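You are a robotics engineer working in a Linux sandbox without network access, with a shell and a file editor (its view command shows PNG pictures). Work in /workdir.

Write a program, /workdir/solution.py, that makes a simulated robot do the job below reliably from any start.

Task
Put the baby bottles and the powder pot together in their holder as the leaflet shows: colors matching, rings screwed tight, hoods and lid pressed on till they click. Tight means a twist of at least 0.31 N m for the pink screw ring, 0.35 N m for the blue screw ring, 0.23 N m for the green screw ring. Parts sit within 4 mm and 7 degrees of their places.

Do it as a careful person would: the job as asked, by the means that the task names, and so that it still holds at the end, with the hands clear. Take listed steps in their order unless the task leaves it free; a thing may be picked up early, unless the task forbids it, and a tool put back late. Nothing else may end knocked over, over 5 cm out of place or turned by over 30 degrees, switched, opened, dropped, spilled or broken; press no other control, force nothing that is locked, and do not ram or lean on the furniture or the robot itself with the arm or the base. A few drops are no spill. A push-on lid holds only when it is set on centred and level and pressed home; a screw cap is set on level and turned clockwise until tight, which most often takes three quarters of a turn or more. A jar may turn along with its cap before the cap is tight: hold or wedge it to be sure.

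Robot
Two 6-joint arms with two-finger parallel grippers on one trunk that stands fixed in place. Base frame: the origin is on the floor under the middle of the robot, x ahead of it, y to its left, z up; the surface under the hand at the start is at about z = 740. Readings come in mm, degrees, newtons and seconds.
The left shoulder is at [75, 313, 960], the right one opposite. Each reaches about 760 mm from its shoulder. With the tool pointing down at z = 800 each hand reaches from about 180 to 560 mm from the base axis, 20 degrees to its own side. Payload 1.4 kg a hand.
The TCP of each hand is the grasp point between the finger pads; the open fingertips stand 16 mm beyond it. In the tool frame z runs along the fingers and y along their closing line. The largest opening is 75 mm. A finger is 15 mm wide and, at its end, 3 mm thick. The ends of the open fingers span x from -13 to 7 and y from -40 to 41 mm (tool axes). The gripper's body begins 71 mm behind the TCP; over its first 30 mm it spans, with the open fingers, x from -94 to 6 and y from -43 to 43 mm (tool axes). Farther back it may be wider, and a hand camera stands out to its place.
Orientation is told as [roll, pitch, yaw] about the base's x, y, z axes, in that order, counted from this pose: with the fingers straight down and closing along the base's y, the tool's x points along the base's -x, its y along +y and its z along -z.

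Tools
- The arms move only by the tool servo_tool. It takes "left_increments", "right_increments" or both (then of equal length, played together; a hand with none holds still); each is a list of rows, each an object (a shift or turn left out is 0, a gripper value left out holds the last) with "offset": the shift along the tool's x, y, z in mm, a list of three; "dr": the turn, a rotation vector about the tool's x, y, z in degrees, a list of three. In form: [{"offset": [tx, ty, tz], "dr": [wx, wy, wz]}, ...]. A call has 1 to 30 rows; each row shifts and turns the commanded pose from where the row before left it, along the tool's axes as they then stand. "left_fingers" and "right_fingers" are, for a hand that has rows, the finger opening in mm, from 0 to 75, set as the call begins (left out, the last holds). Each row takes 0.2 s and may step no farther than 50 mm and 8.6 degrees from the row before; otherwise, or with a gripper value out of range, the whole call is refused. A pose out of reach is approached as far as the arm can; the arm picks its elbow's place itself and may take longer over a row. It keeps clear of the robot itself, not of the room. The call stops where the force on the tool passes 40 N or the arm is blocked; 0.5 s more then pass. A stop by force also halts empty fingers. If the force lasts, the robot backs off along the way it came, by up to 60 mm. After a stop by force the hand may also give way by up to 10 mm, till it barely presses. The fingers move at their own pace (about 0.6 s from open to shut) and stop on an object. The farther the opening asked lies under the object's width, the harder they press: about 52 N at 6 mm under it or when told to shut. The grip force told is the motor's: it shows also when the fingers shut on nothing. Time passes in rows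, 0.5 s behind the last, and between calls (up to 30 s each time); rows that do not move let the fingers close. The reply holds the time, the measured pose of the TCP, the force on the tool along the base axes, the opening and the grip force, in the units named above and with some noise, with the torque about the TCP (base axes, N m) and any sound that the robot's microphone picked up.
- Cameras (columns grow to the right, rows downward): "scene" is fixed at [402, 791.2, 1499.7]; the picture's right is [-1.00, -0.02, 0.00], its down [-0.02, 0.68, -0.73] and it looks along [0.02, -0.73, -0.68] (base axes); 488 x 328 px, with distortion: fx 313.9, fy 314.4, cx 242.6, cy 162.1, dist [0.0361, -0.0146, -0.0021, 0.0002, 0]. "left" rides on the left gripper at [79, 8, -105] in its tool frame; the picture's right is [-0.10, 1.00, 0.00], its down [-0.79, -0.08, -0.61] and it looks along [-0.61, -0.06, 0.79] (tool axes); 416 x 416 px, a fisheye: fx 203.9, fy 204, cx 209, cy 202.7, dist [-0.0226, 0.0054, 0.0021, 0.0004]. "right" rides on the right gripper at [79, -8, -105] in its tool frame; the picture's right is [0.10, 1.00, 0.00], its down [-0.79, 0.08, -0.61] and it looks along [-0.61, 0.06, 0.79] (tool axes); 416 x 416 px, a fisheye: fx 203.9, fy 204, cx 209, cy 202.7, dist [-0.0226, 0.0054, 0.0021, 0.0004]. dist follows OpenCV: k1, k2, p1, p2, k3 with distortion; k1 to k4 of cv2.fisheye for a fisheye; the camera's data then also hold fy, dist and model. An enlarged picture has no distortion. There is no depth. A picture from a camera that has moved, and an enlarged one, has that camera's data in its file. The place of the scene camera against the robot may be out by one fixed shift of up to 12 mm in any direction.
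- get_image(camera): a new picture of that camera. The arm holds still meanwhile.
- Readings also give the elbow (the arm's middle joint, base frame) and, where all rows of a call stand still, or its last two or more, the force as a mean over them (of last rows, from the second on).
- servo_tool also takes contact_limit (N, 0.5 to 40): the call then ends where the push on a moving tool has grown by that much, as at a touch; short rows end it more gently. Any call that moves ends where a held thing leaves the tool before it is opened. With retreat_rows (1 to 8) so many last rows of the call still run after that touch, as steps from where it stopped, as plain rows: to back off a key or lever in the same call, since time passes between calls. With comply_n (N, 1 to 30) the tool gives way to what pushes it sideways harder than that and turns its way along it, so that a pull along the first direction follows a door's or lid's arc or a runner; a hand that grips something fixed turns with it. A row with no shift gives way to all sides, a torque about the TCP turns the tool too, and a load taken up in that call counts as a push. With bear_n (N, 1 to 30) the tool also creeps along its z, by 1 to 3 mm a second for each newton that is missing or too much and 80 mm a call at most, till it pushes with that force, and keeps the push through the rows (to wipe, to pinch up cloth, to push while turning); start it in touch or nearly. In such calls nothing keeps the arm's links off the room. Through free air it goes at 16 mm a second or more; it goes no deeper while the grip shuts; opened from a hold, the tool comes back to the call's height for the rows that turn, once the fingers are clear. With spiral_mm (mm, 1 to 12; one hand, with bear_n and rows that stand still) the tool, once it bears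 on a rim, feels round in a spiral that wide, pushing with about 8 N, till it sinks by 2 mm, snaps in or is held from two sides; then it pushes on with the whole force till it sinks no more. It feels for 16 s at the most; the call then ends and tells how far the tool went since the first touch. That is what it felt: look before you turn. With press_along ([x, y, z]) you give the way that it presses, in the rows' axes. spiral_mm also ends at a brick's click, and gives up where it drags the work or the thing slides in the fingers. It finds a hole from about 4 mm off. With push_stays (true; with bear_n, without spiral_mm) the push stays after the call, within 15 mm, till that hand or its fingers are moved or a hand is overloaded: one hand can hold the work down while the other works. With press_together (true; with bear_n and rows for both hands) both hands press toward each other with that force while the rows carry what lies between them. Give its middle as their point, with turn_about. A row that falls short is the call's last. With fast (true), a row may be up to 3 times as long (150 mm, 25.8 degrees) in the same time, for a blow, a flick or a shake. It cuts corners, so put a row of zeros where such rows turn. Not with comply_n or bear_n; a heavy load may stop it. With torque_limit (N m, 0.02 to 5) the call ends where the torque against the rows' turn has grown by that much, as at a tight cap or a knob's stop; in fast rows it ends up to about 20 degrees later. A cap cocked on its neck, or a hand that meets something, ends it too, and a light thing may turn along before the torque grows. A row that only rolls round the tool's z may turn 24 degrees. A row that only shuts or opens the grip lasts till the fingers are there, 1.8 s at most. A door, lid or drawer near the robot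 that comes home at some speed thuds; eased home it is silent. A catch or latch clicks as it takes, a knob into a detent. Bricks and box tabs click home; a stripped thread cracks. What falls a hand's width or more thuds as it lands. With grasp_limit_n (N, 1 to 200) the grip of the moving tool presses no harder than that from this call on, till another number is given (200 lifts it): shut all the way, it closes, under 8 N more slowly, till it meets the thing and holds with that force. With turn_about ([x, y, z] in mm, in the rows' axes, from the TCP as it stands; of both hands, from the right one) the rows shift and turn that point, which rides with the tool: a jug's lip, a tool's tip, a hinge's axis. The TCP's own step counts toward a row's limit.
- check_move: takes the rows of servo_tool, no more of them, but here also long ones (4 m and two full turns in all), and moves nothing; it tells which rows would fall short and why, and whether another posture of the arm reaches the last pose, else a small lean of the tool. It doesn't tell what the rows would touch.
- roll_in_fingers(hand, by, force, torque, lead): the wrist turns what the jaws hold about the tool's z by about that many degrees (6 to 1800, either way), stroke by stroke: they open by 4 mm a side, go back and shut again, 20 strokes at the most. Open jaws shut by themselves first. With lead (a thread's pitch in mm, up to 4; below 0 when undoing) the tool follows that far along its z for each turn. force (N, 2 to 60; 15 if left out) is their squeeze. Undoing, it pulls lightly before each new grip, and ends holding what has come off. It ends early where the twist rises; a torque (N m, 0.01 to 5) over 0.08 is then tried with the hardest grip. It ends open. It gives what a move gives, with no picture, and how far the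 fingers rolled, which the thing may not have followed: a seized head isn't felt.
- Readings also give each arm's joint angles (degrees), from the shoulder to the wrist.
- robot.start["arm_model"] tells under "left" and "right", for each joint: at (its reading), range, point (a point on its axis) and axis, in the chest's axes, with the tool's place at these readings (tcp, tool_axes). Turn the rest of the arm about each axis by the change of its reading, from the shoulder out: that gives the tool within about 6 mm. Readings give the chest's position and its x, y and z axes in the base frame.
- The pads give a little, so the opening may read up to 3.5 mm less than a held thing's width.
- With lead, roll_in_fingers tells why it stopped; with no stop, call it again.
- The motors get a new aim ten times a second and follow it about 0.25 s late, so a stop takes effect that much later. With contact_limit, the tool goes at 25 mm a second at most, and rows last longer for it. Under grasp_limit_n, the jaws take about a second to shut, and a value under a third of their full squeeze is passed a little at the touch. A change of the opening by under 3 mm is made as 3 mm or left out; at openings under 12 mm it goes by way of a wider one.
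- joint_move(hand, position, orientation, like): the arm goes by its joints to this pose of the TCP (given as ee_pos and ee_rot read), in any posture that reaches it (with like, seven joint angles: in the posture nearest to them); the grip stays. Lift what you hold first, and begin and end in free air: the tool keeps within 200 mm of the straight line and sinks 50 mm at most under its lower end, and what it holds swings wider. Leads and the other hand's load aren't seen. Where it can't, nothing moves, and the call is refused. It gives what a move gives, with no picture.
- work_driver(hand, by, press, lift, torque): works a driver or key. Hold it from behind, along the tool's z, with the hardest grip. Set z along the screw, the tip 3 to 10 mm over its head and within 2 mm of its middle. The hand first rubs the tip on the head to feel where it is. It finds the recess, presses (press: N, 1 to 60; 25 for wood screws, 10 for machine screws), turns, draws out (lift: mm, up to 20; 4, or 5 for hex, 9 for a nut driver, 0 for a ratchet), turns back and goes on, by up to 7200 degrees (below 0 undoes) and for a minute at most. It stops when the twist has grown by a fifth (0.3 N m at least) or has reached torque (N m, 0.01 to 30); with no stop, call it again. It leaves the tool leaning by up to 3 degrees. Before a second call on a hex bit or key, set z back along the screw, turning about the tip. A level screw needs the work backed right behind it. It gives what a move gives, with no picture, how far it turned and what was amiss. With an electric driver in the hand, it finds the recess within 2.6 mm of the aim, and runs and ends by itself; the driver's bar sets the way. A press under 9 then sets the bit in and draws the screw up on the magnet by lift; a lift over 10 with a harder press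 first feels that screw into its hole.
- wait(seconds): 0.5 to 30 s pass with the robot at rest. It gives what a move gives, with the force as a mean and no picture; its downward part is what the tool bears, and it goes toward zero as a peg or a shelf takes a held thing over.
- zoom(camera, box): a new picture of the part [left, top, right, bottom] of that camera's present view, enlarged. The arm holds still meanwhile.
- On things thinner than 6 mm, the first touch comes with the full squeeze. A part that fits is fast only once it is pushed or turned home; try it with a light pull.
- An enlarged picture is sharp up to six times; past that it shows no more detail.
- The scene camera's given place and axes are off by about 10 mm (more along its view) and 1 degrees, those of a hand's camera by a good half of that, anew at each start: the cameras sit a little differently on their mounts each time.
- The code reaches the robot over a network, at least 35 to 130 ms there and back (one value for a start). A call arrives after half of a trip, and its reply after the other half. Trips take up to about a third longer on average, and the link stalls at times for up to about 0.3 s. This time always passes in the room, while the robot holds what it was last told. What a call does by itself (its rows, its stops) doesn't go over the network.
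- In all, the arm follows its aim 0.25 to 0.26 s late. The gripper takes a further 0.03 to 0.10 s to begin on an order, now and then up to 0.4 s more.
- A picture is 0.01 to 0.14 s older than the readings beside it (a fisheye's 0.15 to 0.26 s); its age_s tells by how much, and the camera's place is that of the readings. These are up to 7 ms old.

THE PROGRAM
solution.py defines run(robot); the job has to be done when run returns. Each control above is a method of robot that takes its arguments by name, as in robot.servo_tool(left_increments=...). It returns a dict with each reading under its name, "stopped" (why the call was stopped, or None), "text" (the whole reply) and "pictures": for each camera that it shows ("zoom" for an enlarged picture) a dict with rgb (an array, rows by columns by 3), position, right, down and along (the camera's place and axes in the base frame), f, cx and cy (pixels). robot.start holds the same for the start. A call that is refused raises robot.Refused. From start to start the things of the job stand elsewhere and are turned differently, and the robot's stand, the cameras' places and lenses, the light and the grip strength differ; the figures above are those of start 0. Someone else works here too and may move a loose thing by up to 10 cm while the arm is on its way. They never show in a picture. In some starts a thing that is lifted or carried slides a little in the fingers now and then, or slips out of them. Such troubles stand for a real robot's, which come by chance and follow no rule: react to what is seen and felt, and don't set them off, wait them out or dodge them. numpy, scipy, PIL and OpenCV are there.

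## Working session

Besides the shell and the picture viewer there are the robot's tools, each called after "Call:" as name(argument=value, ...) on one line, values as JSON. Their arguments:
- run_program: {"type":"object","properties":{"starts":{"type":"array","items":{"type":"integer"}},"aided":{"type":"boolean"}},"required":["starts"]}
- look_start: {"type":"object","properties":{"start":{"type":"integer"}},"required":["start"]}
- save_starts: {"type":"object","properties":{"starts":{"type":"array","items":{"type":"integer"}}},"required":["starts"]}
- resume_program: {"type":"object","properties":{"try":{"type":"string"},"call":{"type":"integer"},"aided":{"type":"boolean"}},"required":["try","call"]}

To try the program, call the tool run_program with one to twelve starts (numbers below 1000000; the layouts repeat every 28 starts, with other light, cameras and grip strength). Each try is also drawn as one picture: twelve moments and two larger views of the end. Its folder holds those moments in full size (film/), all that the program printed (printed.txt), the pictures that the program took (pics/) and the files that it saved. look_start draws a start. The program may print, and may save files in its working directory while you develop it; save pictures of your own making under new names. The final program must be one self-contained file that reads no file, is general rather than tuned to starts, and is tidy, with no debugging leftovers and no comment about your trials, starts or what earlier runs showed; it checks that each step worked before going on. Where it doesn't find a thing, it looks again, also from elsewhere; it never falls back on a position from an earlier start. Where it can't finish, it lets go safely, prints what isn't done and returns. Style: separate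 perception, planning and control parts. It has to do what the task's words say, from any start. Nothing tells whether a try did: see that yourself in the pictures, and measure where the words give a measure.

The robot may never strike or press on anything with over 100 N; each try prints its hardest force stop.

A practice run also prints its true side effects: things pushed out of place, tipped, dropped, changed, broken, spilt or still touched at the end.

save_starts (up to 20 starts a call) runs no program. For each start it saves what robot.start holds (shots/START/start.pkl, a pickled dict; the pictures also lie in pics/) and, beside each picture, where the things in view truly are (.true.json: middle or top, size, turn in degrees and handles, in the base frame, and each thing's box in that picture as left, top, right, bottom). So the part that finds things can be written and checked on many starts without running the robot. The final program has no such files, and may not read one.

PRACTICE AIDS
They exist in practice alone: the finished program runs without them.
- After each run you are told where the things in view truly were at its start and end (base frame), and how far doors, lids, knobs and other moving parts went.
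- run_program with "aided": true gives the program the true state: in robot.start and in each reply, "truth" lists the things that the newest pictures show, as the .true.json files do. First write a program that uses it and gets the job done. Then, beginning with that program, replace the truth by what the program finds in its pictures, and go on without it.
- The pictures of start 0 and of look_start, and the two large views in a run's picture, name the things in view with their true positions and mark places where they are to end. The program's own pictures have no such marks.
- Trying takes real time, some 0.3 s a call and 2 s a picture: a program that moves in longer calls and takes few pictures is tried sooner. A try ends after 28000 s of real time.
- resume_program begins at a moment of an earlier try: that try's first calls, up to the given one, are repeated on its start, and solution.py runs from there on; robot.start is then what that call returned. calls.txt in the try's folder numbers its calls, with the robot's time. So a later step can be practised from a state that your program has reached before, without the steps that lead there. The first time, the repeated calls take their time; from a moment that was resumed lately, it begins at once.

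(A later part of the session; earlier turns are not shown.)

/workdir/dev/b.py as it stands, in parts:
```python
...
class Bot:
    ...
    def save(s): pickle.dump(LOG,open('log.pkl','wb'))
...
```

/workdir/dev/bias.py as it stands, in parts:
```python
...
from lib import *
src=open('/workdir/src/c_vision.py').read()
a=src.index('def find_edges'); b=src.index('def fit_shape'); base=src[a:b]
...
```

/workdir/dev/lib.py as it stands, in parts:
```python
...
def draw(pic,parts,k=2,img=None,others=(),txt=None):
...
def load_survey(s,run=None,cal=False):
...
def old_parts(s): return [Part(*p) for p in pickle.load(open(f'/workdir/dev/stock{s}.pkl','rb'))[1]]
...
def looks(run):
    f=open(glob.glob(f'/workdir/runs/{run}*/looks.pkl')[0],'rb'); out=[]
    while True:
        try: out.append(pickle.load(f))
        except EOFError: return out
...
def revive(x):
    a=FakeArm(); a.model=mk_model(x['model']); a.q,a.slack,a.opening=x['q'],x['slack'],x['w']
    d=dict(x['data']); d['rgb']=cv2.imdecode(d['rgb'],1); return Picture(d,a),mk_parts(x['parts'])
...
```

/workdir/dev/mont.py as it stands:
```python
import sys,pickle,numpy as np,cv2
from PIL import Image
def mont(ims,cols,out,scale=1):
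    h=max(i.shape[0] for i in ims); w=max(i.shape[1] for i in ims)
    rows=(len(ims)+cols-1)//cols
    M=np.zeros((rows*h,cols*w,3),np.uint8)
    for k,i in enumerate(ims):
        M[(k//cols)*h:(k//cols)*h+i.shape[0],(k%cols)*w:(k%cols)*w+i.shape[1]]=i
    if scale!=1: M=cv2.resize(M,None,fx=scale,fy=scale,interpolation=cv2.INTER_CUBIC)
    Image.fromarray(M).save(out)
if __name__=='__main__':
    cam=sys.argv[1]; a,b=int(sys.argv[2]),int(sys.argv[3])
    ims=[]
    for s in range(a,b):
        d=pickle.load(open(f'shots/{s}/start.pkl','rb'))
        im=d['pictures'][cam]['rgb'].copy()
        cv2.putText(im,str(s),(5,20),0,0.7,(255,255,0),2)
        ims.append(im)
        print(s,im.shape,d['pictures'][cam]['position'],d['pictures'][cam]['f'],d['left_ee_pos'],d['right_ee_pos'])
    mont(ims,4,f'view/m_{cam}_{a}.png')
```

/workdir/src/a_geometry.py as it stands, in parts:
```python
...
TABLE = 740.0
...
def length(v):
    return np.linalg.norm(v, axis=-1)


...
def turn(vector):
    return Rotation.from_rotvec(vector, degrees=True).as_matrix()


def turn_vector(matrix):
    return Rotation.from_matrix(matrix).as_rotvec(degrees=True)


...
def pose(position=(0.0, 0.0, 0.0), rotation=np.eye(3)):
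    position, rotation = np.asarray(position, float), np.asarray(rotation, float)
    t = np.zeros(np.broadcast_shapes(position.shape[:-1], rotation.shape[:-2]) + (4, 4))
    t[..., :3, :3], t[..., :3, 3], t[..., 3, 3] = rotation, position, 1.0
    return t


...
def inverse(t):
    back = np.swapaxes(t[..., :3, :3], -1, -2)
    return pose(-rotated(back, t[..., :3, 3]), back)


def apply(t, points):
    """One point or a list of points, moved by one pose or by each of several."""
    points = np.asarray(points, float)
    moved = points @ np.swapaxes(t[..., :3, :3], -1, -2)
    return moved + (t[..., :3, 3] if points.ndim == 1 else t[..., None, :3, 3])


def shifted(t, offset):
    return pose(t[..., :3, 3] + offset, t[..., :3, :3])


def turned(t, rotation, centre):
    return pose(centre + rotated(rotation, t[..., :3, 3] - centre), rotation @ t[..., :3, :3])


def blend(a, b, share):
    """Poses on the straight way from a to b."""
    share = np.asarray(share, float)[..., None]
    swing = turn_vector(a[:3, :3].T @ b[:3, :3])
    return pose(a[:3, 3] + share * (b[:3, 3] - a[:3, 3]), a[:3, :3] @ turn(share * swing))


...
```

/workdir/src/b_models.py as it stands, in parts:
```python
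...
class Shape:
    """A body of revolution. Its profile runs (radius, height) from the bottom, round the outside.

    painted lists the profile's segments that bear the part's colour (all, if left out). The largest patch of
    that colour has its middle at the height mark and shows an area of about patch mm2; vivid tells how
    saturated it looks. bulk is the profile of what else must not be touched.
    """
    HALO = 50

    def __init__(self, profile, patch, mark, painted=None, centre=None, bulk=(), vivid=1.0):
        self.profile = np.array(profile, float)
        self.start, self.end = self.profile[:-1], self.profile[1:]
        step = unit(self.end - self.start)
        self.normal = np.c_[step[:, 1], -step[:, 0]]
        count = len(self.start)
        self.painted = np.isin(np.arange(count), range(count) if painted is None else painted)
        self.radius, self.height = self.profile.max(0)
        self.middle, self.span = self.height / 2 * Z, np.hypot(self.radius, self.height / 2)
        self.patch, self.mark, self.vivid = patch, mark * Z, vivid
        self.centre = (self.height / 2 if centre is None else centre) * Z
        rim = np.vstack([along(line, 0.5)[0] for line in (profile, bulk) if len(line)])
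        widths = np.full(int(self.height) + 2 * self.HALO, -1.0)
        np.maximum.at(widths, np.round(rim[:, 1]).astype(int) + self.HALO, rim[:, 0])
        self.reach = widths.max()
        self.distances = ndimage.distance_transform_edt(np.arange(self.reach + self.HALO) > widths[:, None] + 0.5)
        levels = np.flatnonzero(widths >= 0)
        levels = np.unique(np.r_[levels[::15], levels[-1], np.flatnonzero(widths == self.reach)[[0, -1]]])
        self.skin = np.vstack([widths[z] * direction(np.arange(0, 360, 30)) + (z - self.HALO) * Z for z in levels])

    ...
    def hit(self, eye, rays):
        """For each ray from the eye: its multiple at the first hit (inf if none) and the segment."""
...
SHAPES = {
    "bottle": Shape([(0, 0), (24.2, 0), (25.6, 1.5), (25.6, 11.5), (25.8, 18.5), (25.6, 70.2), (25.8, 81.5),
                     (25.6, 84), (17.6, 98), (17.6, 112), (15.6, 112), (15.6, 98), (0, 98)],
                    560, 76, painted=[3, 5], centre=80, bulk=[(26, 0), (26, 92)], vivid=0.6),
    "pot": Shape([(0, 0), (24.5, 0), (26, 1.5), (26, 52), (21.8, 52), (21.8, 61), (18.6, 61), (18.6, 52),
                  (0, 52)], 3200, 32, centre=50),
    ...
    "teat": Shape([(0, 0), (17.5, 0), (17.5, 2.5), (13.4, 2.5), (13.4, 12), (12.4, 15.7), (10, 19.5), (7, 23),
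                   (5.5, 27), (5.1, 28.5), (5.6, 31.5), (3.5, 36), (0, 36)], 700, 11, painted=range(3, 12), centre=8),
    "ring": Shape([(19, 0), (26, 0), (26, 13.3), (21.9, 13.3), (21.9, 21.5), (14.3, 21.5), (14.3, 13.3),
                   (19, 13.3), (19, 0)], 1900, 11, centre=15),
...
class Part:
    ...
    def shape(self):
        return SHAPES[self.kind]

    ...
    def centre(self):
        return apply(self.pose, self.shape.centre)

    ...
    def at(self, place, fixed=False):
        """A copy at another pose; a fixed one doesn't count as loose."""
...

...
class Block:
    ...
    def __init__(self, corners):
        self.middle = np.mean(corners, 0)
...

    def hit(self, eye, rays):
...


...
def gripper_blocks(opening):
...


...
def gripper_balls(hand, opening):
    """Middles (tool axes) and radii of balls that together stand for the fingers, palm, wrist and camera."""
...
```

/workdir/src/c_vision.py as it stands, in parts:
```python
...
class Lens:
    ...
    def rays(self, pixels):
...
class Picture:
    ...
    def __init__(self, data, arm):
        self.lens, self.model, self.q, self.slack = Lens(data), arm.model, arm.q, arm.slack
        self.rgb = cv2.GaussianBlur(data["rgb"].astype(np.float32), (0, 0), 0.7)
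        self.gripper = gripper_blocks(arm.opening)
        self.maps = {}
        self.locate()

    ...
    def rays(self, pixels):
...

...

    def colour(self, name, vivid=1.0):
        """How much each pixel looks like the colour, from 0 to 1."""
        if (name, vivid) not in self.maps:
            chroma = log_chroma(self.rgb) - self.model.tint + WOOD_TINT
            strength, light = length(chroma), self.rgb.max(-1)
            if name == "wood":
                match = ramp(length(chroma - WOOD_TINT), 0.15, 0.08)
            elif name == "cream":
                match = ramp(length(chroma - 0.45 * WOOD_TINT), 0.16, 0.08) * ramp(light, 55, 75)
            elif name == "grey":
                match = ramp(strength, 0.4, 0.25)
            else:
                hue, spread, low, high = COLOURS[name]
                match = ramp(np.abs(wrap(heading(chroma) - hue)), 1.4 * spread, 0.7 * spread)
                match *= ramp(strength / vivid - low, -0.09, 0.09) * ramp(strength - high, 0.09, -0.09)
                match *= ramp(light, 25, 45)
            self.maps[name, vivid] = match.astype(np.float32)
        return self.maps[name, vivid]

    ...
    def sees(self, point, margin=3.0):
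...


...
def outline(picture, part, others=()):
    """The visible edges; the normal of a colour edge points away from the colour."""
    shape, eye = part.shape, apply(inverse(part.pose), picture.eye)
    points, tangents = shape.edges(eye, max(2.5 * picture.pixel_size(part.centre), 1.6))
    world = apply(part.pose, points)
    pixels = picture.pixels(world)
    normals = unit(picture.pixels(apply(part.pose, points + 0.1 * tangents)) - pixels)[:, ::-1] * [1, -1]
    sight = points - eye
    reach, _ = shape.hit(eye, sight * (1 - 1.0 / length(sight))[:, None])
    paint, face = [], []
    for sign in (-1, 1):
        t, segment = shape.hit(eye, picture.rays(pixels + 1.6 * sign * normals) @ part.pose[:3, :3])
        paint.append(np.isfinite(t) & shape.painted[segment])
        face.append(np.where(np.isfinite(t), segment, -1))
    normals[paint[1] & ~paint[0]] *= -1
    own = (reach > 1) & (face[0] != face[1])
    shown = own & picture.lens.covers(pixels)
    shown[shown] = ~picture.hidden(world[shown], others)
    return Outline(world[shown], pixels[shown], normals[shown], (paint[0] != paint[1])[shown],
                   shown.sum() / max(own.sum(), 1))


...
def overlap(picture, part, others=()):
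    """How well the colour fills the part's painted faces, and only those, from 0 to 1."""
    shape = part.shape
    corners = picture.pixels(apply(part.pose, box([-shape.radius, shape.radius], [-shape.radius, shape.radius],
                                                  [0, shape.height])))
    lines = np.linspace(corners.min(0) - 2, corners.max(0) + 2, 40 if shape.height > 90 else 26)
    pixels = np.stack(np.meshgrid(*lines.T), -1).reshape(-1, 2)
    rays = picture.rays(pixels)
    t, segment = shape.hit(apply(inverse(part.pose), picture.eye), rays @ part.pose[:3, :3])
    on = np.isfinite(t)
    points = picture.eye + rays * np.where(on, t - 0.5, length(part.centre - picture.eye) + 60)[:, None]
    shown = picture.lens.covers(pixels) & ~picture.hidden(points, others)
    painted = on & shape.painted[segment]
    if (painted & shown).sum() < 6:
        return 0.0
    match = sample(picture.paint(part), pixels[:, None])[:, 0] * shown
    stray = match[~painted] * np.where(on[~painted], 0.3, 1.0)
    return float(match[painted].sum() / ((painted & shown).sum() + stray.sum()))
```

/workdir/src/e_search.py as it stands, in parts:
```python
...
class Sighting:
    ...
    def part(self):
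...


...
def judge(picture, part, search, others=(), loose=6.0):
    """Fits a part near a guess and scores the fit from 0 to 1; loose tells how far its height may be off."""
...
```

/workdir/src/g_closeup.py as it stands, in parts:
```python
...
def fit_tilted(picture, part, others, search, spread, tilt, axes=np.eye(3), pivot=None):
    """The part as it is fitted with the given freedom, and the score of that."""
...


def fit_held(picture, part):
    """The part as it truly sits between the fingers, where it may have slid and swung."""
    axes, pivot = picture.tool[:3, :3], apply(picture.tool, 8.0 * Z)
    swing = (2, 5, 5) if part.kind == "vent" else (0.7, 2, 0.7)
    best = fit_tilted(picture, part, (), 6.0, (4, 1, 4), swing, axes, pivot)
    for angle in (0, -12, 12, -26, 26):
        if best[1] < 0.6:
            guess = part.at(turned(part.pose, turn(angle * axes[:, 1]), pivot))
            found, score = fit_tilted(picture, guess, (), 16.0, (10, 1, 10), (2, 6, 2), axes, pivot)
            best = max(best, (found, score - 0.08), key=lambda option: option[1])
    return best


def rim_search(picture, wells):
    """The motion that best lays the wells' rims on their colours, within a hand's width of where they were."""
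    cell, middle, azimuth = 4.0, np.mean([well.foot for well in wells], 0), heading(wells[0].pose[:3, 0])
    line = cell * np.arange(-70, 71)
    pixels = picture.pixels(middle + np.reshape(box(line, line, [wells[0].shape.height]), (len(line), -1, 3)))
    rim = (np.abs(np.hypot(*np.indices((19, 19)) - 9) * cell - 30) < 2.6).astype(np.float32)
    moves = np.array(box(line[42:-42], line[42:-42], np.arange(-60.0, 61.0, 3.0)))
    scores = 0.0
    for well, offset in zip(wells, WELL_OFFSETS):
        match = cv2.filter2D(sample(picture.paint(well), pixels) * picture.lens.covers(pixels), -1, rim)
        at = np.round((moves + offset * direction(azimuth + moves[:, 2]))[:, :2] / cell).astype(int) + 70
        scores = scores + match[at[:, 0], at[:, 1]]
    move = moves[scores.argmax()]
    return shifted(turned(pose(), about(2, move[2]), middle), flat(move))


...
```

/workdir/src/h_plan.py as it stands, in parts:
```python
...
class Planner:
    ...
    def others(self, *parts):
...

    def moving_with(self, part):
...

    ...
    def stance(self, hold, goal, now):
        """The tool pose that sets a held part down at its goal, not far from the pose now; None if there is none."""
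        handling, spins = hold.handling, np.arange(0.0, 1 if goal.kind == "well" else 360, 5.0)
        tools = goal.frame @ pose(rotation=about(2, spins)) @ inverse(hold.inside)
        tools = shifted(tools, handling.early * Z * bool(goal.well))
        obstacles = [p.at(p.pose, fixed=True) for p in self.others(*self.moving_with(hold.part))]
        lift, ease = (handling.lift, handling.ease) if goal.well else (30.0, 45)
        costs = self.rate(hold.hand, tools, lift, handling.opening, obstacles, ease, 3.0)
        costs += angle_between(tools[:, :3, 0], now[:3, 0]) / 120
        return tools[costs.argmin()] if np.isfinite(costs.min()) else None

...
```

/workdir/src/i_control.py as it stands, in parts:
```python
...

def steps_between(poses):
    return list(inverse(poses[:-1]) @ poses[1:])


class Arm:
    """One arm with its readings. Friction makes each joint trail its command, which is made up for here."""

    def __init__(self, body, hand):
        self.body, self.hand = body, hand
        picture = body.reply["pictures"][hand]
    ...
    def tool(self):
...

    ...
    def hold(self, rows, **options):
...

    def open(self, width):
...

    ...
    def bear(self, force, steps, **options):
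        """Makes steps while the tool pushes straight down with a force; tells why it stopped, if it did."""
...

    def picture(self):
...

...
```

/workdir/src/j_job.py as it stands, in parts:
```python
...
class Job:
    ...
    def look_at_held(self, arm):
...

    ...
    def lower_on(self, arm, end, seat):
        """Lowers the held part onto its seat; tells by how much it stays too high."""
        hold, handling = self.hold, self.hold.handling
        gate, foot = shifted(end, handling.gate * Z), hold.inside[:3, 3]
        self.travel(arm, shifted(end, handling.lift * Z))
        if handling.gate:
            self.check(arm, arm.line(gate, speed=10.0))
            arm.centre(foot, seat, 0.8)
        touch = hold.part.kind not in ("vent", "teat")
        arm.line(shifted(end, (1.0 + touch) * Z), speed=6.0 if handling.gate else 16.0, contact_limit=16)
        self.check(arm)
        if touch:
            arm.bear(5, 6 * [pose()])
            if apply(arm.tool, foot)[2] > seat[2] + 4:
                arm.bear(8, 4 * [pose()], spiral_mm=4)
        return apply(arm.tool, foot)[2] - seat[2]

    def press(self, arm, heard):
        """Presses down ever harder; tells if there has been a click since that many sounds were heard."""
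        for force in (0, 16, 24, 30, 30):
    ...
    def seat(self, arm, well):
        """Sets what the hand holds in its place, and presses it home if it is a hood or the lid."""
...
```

View /workdir/view/a.png

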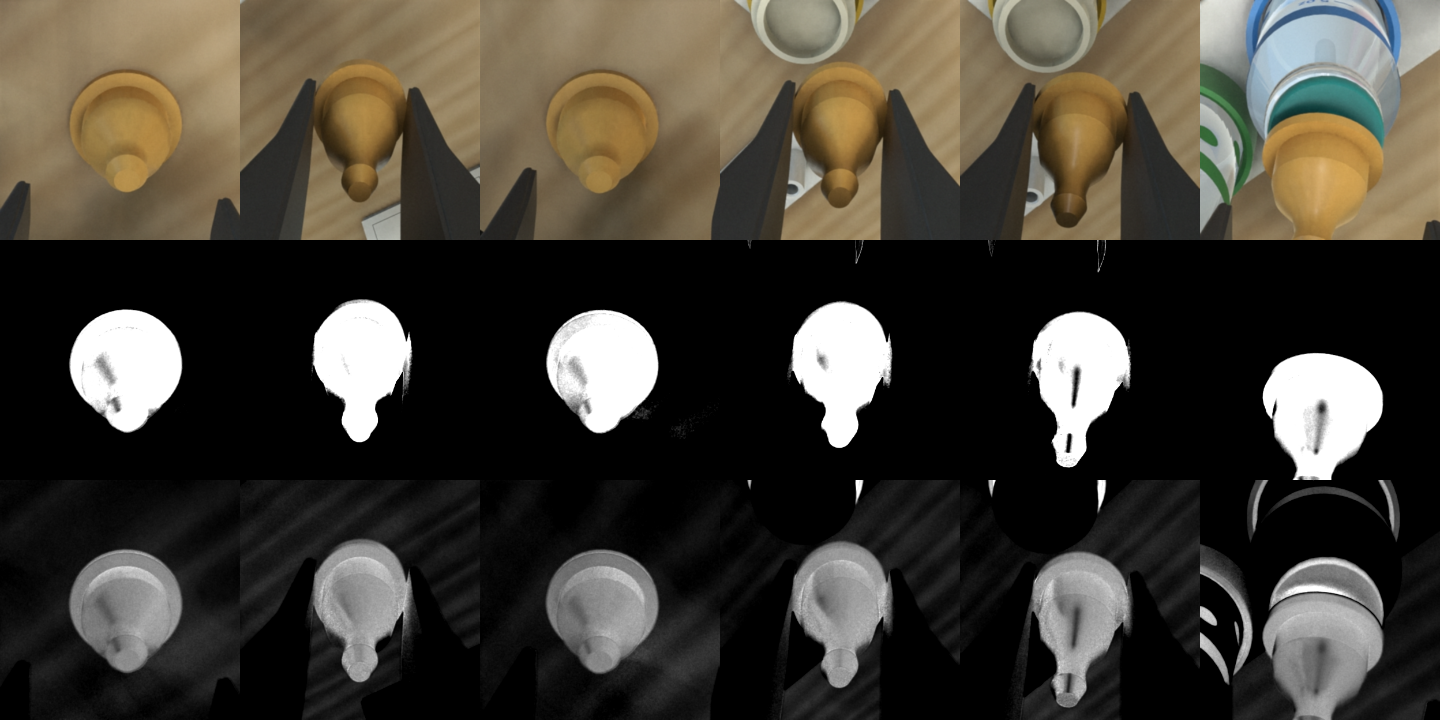

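```bash
cd /workdir && cat > dev/t12.py <<'E'
import sys; sys.path.insert(0,'/workdir/dev')
from lib import *
old=SHAPES['teat']; new=Shape(old.profile,900,9,centre=8)
SHAPES['teat']=new
L=looks('027'); ims=[]
for n in (65,67,71,73,76,69):
    x=[l for l in L if l['n']==n][0]; pic,P=revive(x)
    t=min((p for p in P if p.kind=='teat'),key=lambda p:length(p.centre-pic.eye))
    if x['held'] is not None: f,sc=fit_held(pic,t)
    elif n==69: f,sc=fit_tilted(pic,t,[p for p in P if p is not t],14,(8,8,6),(15,15,0))
    else: s=judge(pic,t,12.0,(),2.0); f,sc=s.part,s.score
    tr=min((q for q in x['truth'] if 'teat' in q['name']),key=lambda q:length(np.array(q['centre'])-f.centre))
    print(n,round(sc,2),f.foot,f.axis,tr['centre'],tr['tilt'],tr['foot_top_z'],np.array(tr['centre'])[:2]-f.centre[:2])
    ims.append(draw(pic,[f],k=480/416)[:480,:480])
Image.fromarray(np.vstack([np.hstack(ims[:3]),np.hstack(ims[3:])])).save('/workdir/view/a.png')
E
python3 dev/t12.py
cat > dev/t13.py <<'E'
import sys; sys.path.insert(0,'/workdir/dev')
from lib import *
old=SHAPES['teat']; new=Shape(old.profile,900,9,centre=8)
for s in range(0,28,2):
    arms,pics=load_survey(s,cal=True); P=old_parts(s); out=[]
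    for sh in (old,new):
        SHAPES['teat']=sh; r=[]
        for t in (p for p in P if p.kind=='teat'):
            S=[judge(pic,t,5.0,[p for p in P if p is not t],1.5) for pic in pics if length(t.centre-pic.eye)<500 and pic.sees(t.centre) and outline(pic,t,[p for p in P if p is not t]).share>0.8]
            r+= [x.score for x in S]
        out.append(np.percentile(r,[10,50,90]))
    print(s,*out)
E
python3 dev/t13.py
```

```text
65 0.95 [ 386.38 -434.95  742.18] [-0. -0.  1.] [389.0, -434.0, 758.0] 0 [740.0, 776.0] [2.62 0.95]
67 0.49 [ 446.08 -170.21  906.  ] [ 0.07 -0.03  1.  ] [447.0, -167.0, 930.0] 1 [912.0, 949.0] [0.39 3.48]
71 0.9 [ 317.89 -575.4   742.56] [0. 0. 1.] [321.0, -574.0, 758.0] 0 [740.0, 776.0] [3.11 1.4 ]
73 0.55 [ 391.14 -302.13  912.81] [-0.04  0.11  0.99] [396.0, -299.0, 931.0] 0 [913.0, 949.0] [5.2  2.23]
76 0.64 [ 391.55 -302.55  908.34] [ 0.03 -0.02  1.  ] [395.0, -301.0, 929.0] 12 [906.0, 952.0] [3.18 1.73]
69 0.59 [ 392.33 -168.01  873.7 ] [-0.02 -0.05  1.  ] [400.0, -171.0, 888.0] 24 [861.0, 914.0] [ 7.85 -2.58]
0 [0.57 0.7  0.77] [0.57 0.71 0.75]
2 [0.67 0.8  0.85] [0.53 0.69 0.8 ]
4 [0.68 0.81 0.87] [0.55 0.74 0.83]
6 [0.68 0.75 0.87] [0.46 0.65 0.84]
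8 [0.64 0.76 0.86] [0.46 0.67 0.81]
10 [0.57 0.75 0.83] [0.44 0.59 0.76]
12 [0.64 0.73 0.84] [0.53 0.72 0.81]
14 [0.65 0.79 0.87] [0.48 0.63 0.79]
16 [0.62 0.78 0.86] [0.53 0.72 0.79]
18 [0.6  0.73 0.85] [0.41 0.62 0.78]
20 [0.64 0.73 0.85] [0.45 0.65 0.73]
22 [0.58 0.75 0.84] [0.53 0.75 0.8 ]
24 [0.62 0.69 0.82] [0.49 0.7  0.75]
26 [0.74 0.79 0.86] [0.57 0.78 0.84]
```

View /workdir/view/a.png

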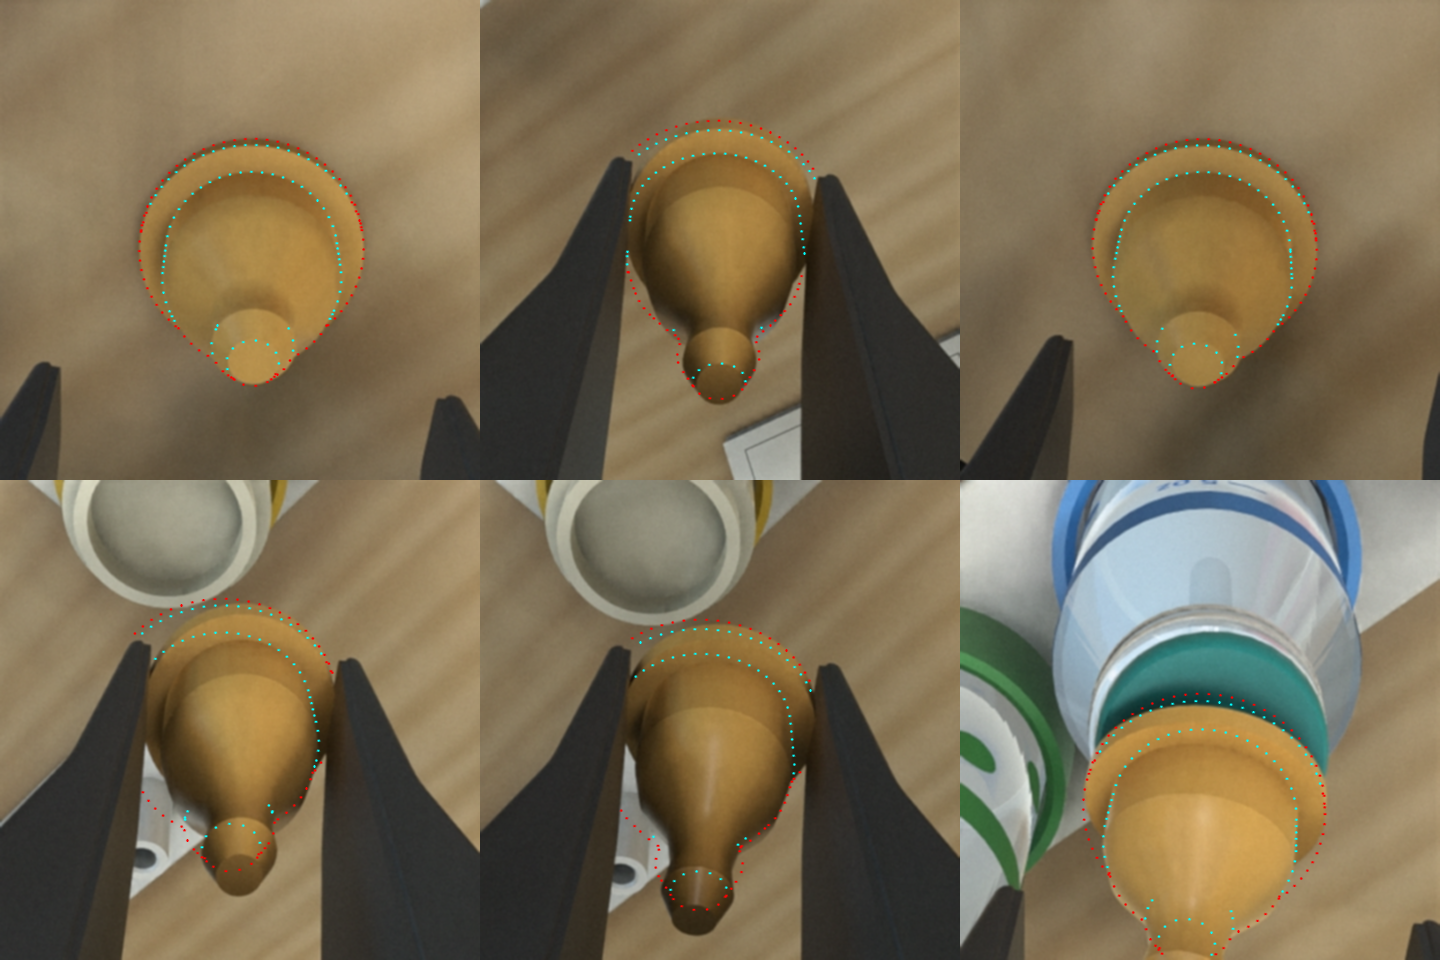

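```bash
cd /workdir && python3 - <<'E'
p='src/b_models.py'; s=open(p).read()
s=s.replace('''    painted lists the profile's segments that bear the part's colour (all, if left out). The largest patch of
    that colour has its middle at the height mark and shows an area of about patch mm2; vivid tells how
    saturated it looks. bulk is the profile of what else must not be touched.
''','''    painted lists the profile's segments that bear the part's colour (all, if left out), faint those on which it
    only shows from close by. The largest patch of that colour has its middle at the height mark and shows an area
    of about patch mm2; vivid tells how saturated it looks. bulk is the profile of what else must not be touched.
''')
s=s.replace("def __init__(self, profile, patch, mark, painted=None, centre=None, bulk=(), vivid=1.0):","def __init__(self, profile, patch, mark, painted=None, faint=(), centre=None, bulk=(), vivid=1.0):")
s=s.replace('''        self.radius, self.height = self.profile.max(0)
''','''        self.faint = np.isin(np.arange(count), faint)
        self.radius, self.height = self.profile.max(0)
''')
s=s.replace('''(3.5, 36), (0, 36)], 700, 11, painted=range(3, 12), centre=8),''','''(3.5, 36), (0, 36)],
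                  700, 11, painted=range(3, 12), faint=range(3), centre=8),''')
open(p,'w').write(s)
p='src/c_vision.py'; s=open(p).read()
s=s.replace('''    def colour(self, name, vivid=1.0):''','''    def painted(self, shape):
        return shape.painted if self.lens.fisheye else shape.painted | shape.faint

    def colour(self, name, vivid=1.0):''')
s=s.replace('''    shape, eye = part.shape, apply(inverse(part.pose), picture.eye)
    points''','''    shape, local = part.shape, np.linalg.inv(part.pose)
    eye = apply(local, picture.eye)
    points''')
s=s.replace("picture.rays(pixels + 1.6 * sign * normals) @ part.pose[:3, :3])","picture.rays(pixels + 1.6 * sign * normals) @ local[:3, :3].T)")
s=s.replace("paint.append(np.isfinite(t) & shape.painted[segment])","paint.append(np.isfinite(t) & picture.painted(shape)[segment])")
s=s.replace('''    shape = part.shape
    corners =''','''    shape, local = part.shape, np.linalg.inv(part.pose)
    corners =''')
s=s.replace("shape.hit(apply(inverse(part.pose), picture.eye), rays @ part.pose[:3, :3])","shape.hit(apply(local, picture.eye), rays @ local[:3, :3].T)")
s=s.replace("painted = on & shape.painted[segment]","painted = on & picture.painted(shape)[segment]")
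open(p,'w').write(s)
E
cat > dev/t12.py <<'E'
import sys; sys.path.insert(0,'/workdir/dev')
from lib import *
L=looks('027'); ims=[]
for n in (67,73,76,79):
    x=[l for l in L if l['n']==n][0]; pic,P=revive(x); t=P[x['held']]; R=[]
    for ky in (0.7,0.75,0.8,0.85,0.9,1):
      for kx in (0.9,1,1.1):
        A=t.pose[:3,:3].T@pic.tool[:3,:3]; S=pose(rotation=A@np.diag([kx,ky,1])@A.T)
        f,sc=fit_held(pic,t.at(t.pose@S)); R.append((sc,ky,kx,f))
    R.sort(key=lambda r:-r[0]); print(n,x['w'],[(round(r[0],2),r[1],r[2]) for r in R[:6]]); f=R[0][3]
    tr=min((q for q in x['truth'] if 'teat' in q['name']),key=lambda q:length(np.array(q['centre'])-f.centre))
    print(f.foot,f.axis,tr['centre'],tr['tilt'],tr['foot_top_z'],np.array(tr['centre'])[:2]-f.centre[:2])
    ims.append(draw(pic,[f],k=480/416)[:480,:480])
Image.fromarray(np.vstack([np.hstack(ims[:2]),np.hstack(ims[2:])])).save('/workdir/view/a.png')
E
python3 dev/t12.py
```

```text
67 27.2 [(0.85, 0.8, 1), (0.83, 0.85, 1.1), (0.81, 0.75, 0.9), (0.76, 0.85, 1), (0.76, 0.75, 1), (0.76, 0.7, 0.9)]
[ 443.38 -167.5   913.9 ] [-0.02  0.    1.  ] [447.0, -167.0, 930.0] 1 [912.0, 949.0] [3.8  0.48]
73 26.9 [(0.85, 0.85, 1.1), (0.84, 0.8, 1), (0.81, 0.75, 0.9), (0.76, 0.9, 1.1), (0.76, 0.7, 0.9), (0.76, 0.85, 1)]
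[ 395.58 -302.81  908.29] [ 0.03 -0.02  1.  ] [396.0, -299.0, 931.0] 0 [913.0, 949.0] [0.21 3.99]
76 26.9 [(0.76, 0.8, 1), (0.76, 0.85, 1.1), (0.75, 0.8, 0.9), (0.71, 0.85, 0.9), (0.7, 0.75, 0.9), (0.69, 0.85, 1)]
[ 391.21 -298.36  912.72] [ 0.06 -0.17  0.98] [395.0, -301.0, 929.0] 12 [906.0, 952.0] [ 3.32 -1.27]
79 33.3 [(0.78, 1, 1), (0.77, 1, 0.9), (0.72, 1, 1.1), (0.61, 0.9, 0.9), (0.52, 0.9, 1), (0.51, 0.85, 0.9)]
[ 391.96 -298.93  911.72] [ 0.09 -0.15  0.98] [398.0, -301.0, 928.0] 14 [905.0, 951.0] [ 5.28 -0.89]
```

View /workdir/view/a.png

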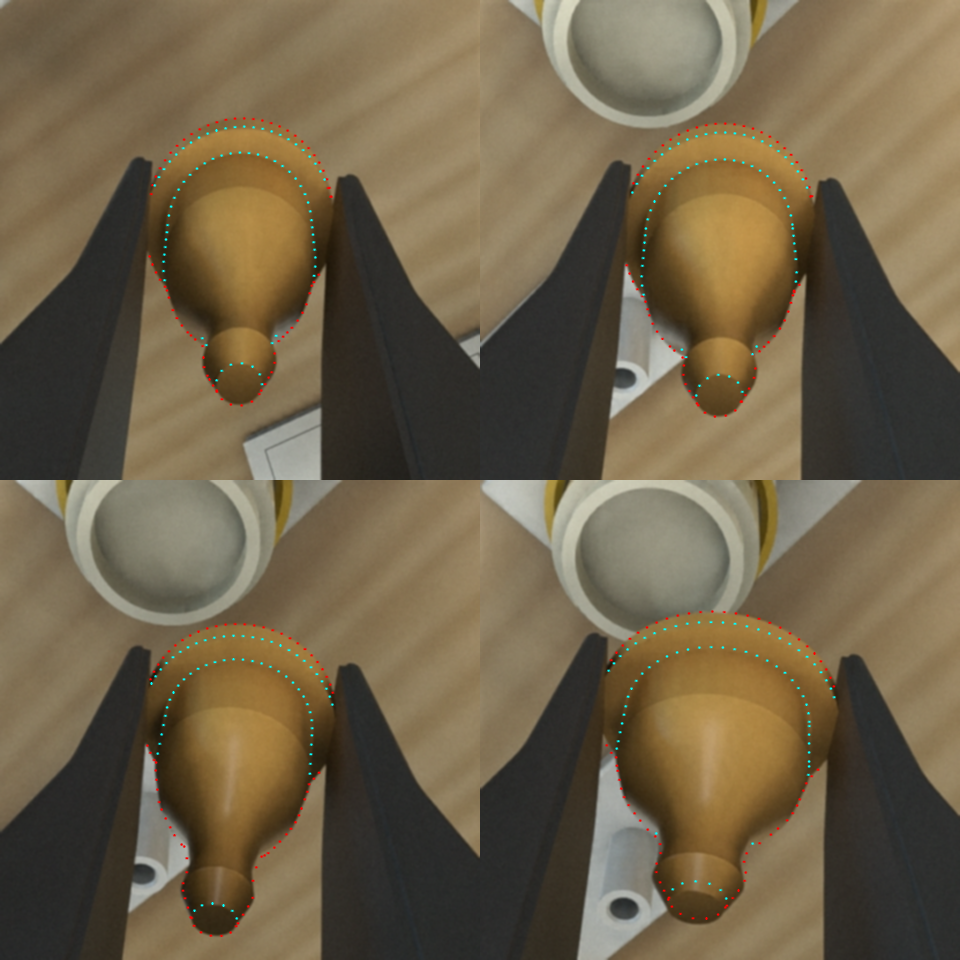

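```bash
cd /workdir && python3 - <<'E'
p='src/g_closeup.py'; s=open(p).read()
a=s.index('def fit_held'); b=s.index('def rim_search')
s=s[:a]+'''def fit_held(picture, part):
    """The part as it truly sits between the fingers, where it may have slid and swung. A teat is squashed there."""
    axes, pivot = picture.tool[:3, :3], apply(picture.tool, 8.0 * Z)
    across = axes[:, 1] @ part.pose[:3, :3]
    give = np.clip(1 - (picture.opening + 1) / (2 * part.shape.radius), 0, 0.25) * (part.kind == "teat")
    squash = pose(rotation=np.eye(3) - give * np.outer(across, across))
    swing = (2, 5, 5) if part.kind == "vent" else (0.7, 2, 0.7)
    best = fit_tilted(picture, part.at(part.pose @ squash), (), 6.0, (4, 1, 4), swing, axes, pivot)
    for angle in (0, -12, 12, -26, 26):
        if best[1] < 0.6:
            guess = part.at(turned(part.pose, turn(angle * axes[:, 1]), pivot) @ squash)
            found, score = fit_tilted(picture, guess, (), 16.0, (10, 1, 10), (2, 6, 2), axes, pivot)
            best = max(best, (found, score - 0.08), key=lambda option: option[1])
    return part.at(best[0].pose @ np.linalg.inv(squash)), best[1]


'''+s[b:]
open(p,'w').write(s)
p='src/c_vision.py'; s=open(p).read()
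s=s.replace("        self.gripper = gripper_blocks(arm.opening)\n","        self.opening, self.gripper = arm.opening, gripper_blocks(arm.opening)\n")
open(p,'w').write(s)
p='src/i_control.py'; s=open(p).read()
s=s.replace('''def steps_between(poses):
    return list(inverse(poses[:-1]) @ poses[1:])
''','''def steps_between(poses):
    """The steps from pose to pose, cut up where they are too long for a row."""
    steps = []
    for step in inverse(poses[:-1]) @ poses[1:]:
        count = int(max(length(step[:3, 3]) / 49.0, length(turn_vector(step[:3, :3])) / 8.5)) + 1
        marks = blend(pose(), step, np.linspace(0, 1, count + 1))
        steps += list(inverse(marks[:-1]) @ marks[1:])
    return steps
''')
open(p,'w').write(s)
p='src/h_plan.py'; s=open(p).read()
s=s.replace('''        tools = shifted(tools, handling.early * Z * bool(goal.well))
        obstacles = [p.at(p.pose, fixed=True) for p in self.others(*self.moving_with(hold.part))]
''','''        tips = apply(tools[0], gripper_balls(hold.hand, handling.width)[0])[:, 2].min()
        tools = shifted(tools, Z * (handling.early if goal.well else np.clip(TABLE + 2 - tips, 0, 8)))
        obstacles = [p.at(p.pose, fixed=True) for p in self.others(*self.moving_with(hold.part))]
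''')
open(p,'w').write(s)
p='src/j_job.py'; s=open(p).read()
s=s.replace('''                arm.bear(8, 4 * [pose()], spiral_mm=4)
        return apply(arm.tool, foot)[2] - seat[2]
''','''                arm.bear(8, 4 * [pose()], spiral_mm=4)
        else:
            self.look_at_held(arm)
        return apply(arm.tool, hold.inside[:3, 3])[2] - seat[2]
''')
open(p,'w').write(s)
E
echo "RESUME=('/workdir/runs/027_start20',170)" > exp/zz.py; dev/build.sh exp/z_log.py exp/zz.py; sed -n 168,173p runs/027_start20/calls.txt | cut -c1-200
```

```text
2465 solution.py
168 287.3 s servo_tool
169 289.3 s servo_tool
170 289.3 s zoom
171 292.8 s servo_tool
172 292.9 s get_image
173 293.1 s zoom
```

Call:
resume_program(try="027_start20", call=170, aided=true)

```text
start 20: the program ran to its end; ended at 2129 s after 838 calls; force stops 1, the hardest at 40 N; side effects: none; picture: runs/028_start20/film.png
truly, at the start (base frame, mm): bottle holder middle [393.0, -203.0, 757.0], turned -89.0 degrees; pink baby bottle middle [376.0, 174.0, 796.0], turned -142.0 degrees; vent tube middle [565.0, -282.0, 752.0], turned -114.0 degrees; rubber teat middle [244.0, -109.0, 758.0], turned 109.0 degrees; blue baby bottle middle [345.0, 16.0, 796.0], turned -98.0 degrees; vent tube middle [441.0, -524.0, 756.0], turned -123.0 degrees; rubber teat middle [389.0, -434.0, 758.0], turned 12.0 degrees; green baby bottle middle [290.0, 112.0, 796.0], turned -101.0 degrees; vent tube middle [564.0, -497.0, 752.0], turned -172.0 degrees; rubber teat middle [321.0, -574.0, 758.0], turned -122.0 degrees; milk powder pot middle [515.0, -174.0, 770.0], turned 19.0 degrees; pink screw ring middle [595.0, -593.0, 751.0], turned 151.0 degrees; pink bottle hood middle [523.0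, 172.0, 762.0], turned -131.0 degrees; blue screw ring middle [308.0, -444.0, 751.0], turned 37.0 degrees; blue bottle hood middle [266.0, 12.0, 762.0], turned -115.0 degrees; green screw ring middle [272.0, -333.0, 751.0], turned 86.0 degrees
truly, at the end (base frame, mm): bottle holder middle [394.0, -204.0, 757.0], turned -90.0 degrees; pink baby bottle middle [393.0, -85.0, 804.0], turned -170.0 degrees; vent tube middle [393.0, -85.0, 825.0], turned 35.0 degrees; rubber teat middle [296.0, -130.0, 751.0], turned 62.0 degrees; blue baby bottle middle [392.0, -165.0, 804.0], turned -65.0 degrees; vent tube middle [393.0, -243.0, 825.0], turned -78.0 degrees; rubber teat middle [332.0, -214.0, 751.0], turned 49.0 degrees; green baby bottle middle [393.0, -243.0, 804.0], turned -41.0 degrees; vent tube middle [393.0, -165.0, 825.0], turned -164.0 degrees; rubber teat middle [393.0, -165.0, 883.0], turned -60.0 degrees; milk powder pot middle [394.0, -323.0, 778.0], turned 17.0 degrees; pink screw ring middle [393.0, -85.0, 857.0], turned 32.0 degrees; pink bottle hood middle [523.0, 172.0, 762.0], turned -131.0 degrees; blue screw ring middle [392.0, -165.0, 860.0], turned -131.0 degrees; blue bottle hood middle [266.0, 12.0, 762.0], turned -115.0 degrees; green screw ring middle [393.0, -243.0, 857.0], turned 49.0 degrees
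amber teat: the fingers did not get hold of it
amber teat: it does not go into its place
amber teat: it does not go into its place
amber teat: the fingers did not get hold of it
amber teat: the fingers did not get hold of it
amber teat: the fingers did not get hold of it
amber teat: the fingers did not get hold of it
amber teat: the fingers did not get hold of it
amber teat: the fingers did not get hold of it
amber teat: the fingers did not get hold of it
amber teat: the fingers did not get hold of it
amber teat: the fingers did not get hold of it
amber teat: the fingers did not get hold of it
amber teat: the fingers did not get hold of it
blue ring: it took a twist of only 0.17 N m
blue ring: it took a twist of only 0.24 N m
blue ring: it took a twist of only 0.28 N m
blue ring: it took a twist of only 0.23 N m
blue ring: it took a twist of only 0.02 N m
green ring: it took a twist of only 0.11 N m
green ring: it took a twist of only -0.04 N m
green ring: it took a twist of only 0.00 N m
green ring: it took a twist of only 0.07 N m
green ring: it took a twist of only 0.08 N m
pink ring: it took a twist of only 0.04 N m
pink ring: it took a twist of only 0.14 N m
pink ring: it took a twist of only -0.03 N m
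pink ring: it took a twist of only 0.14 N m
pink ring: it took a twist of only 0.16 N m
Not done: green hood, pink hood, blue ring, green ring, pink ring, blue hood
time 2129 calls 1008 cpu 47
```

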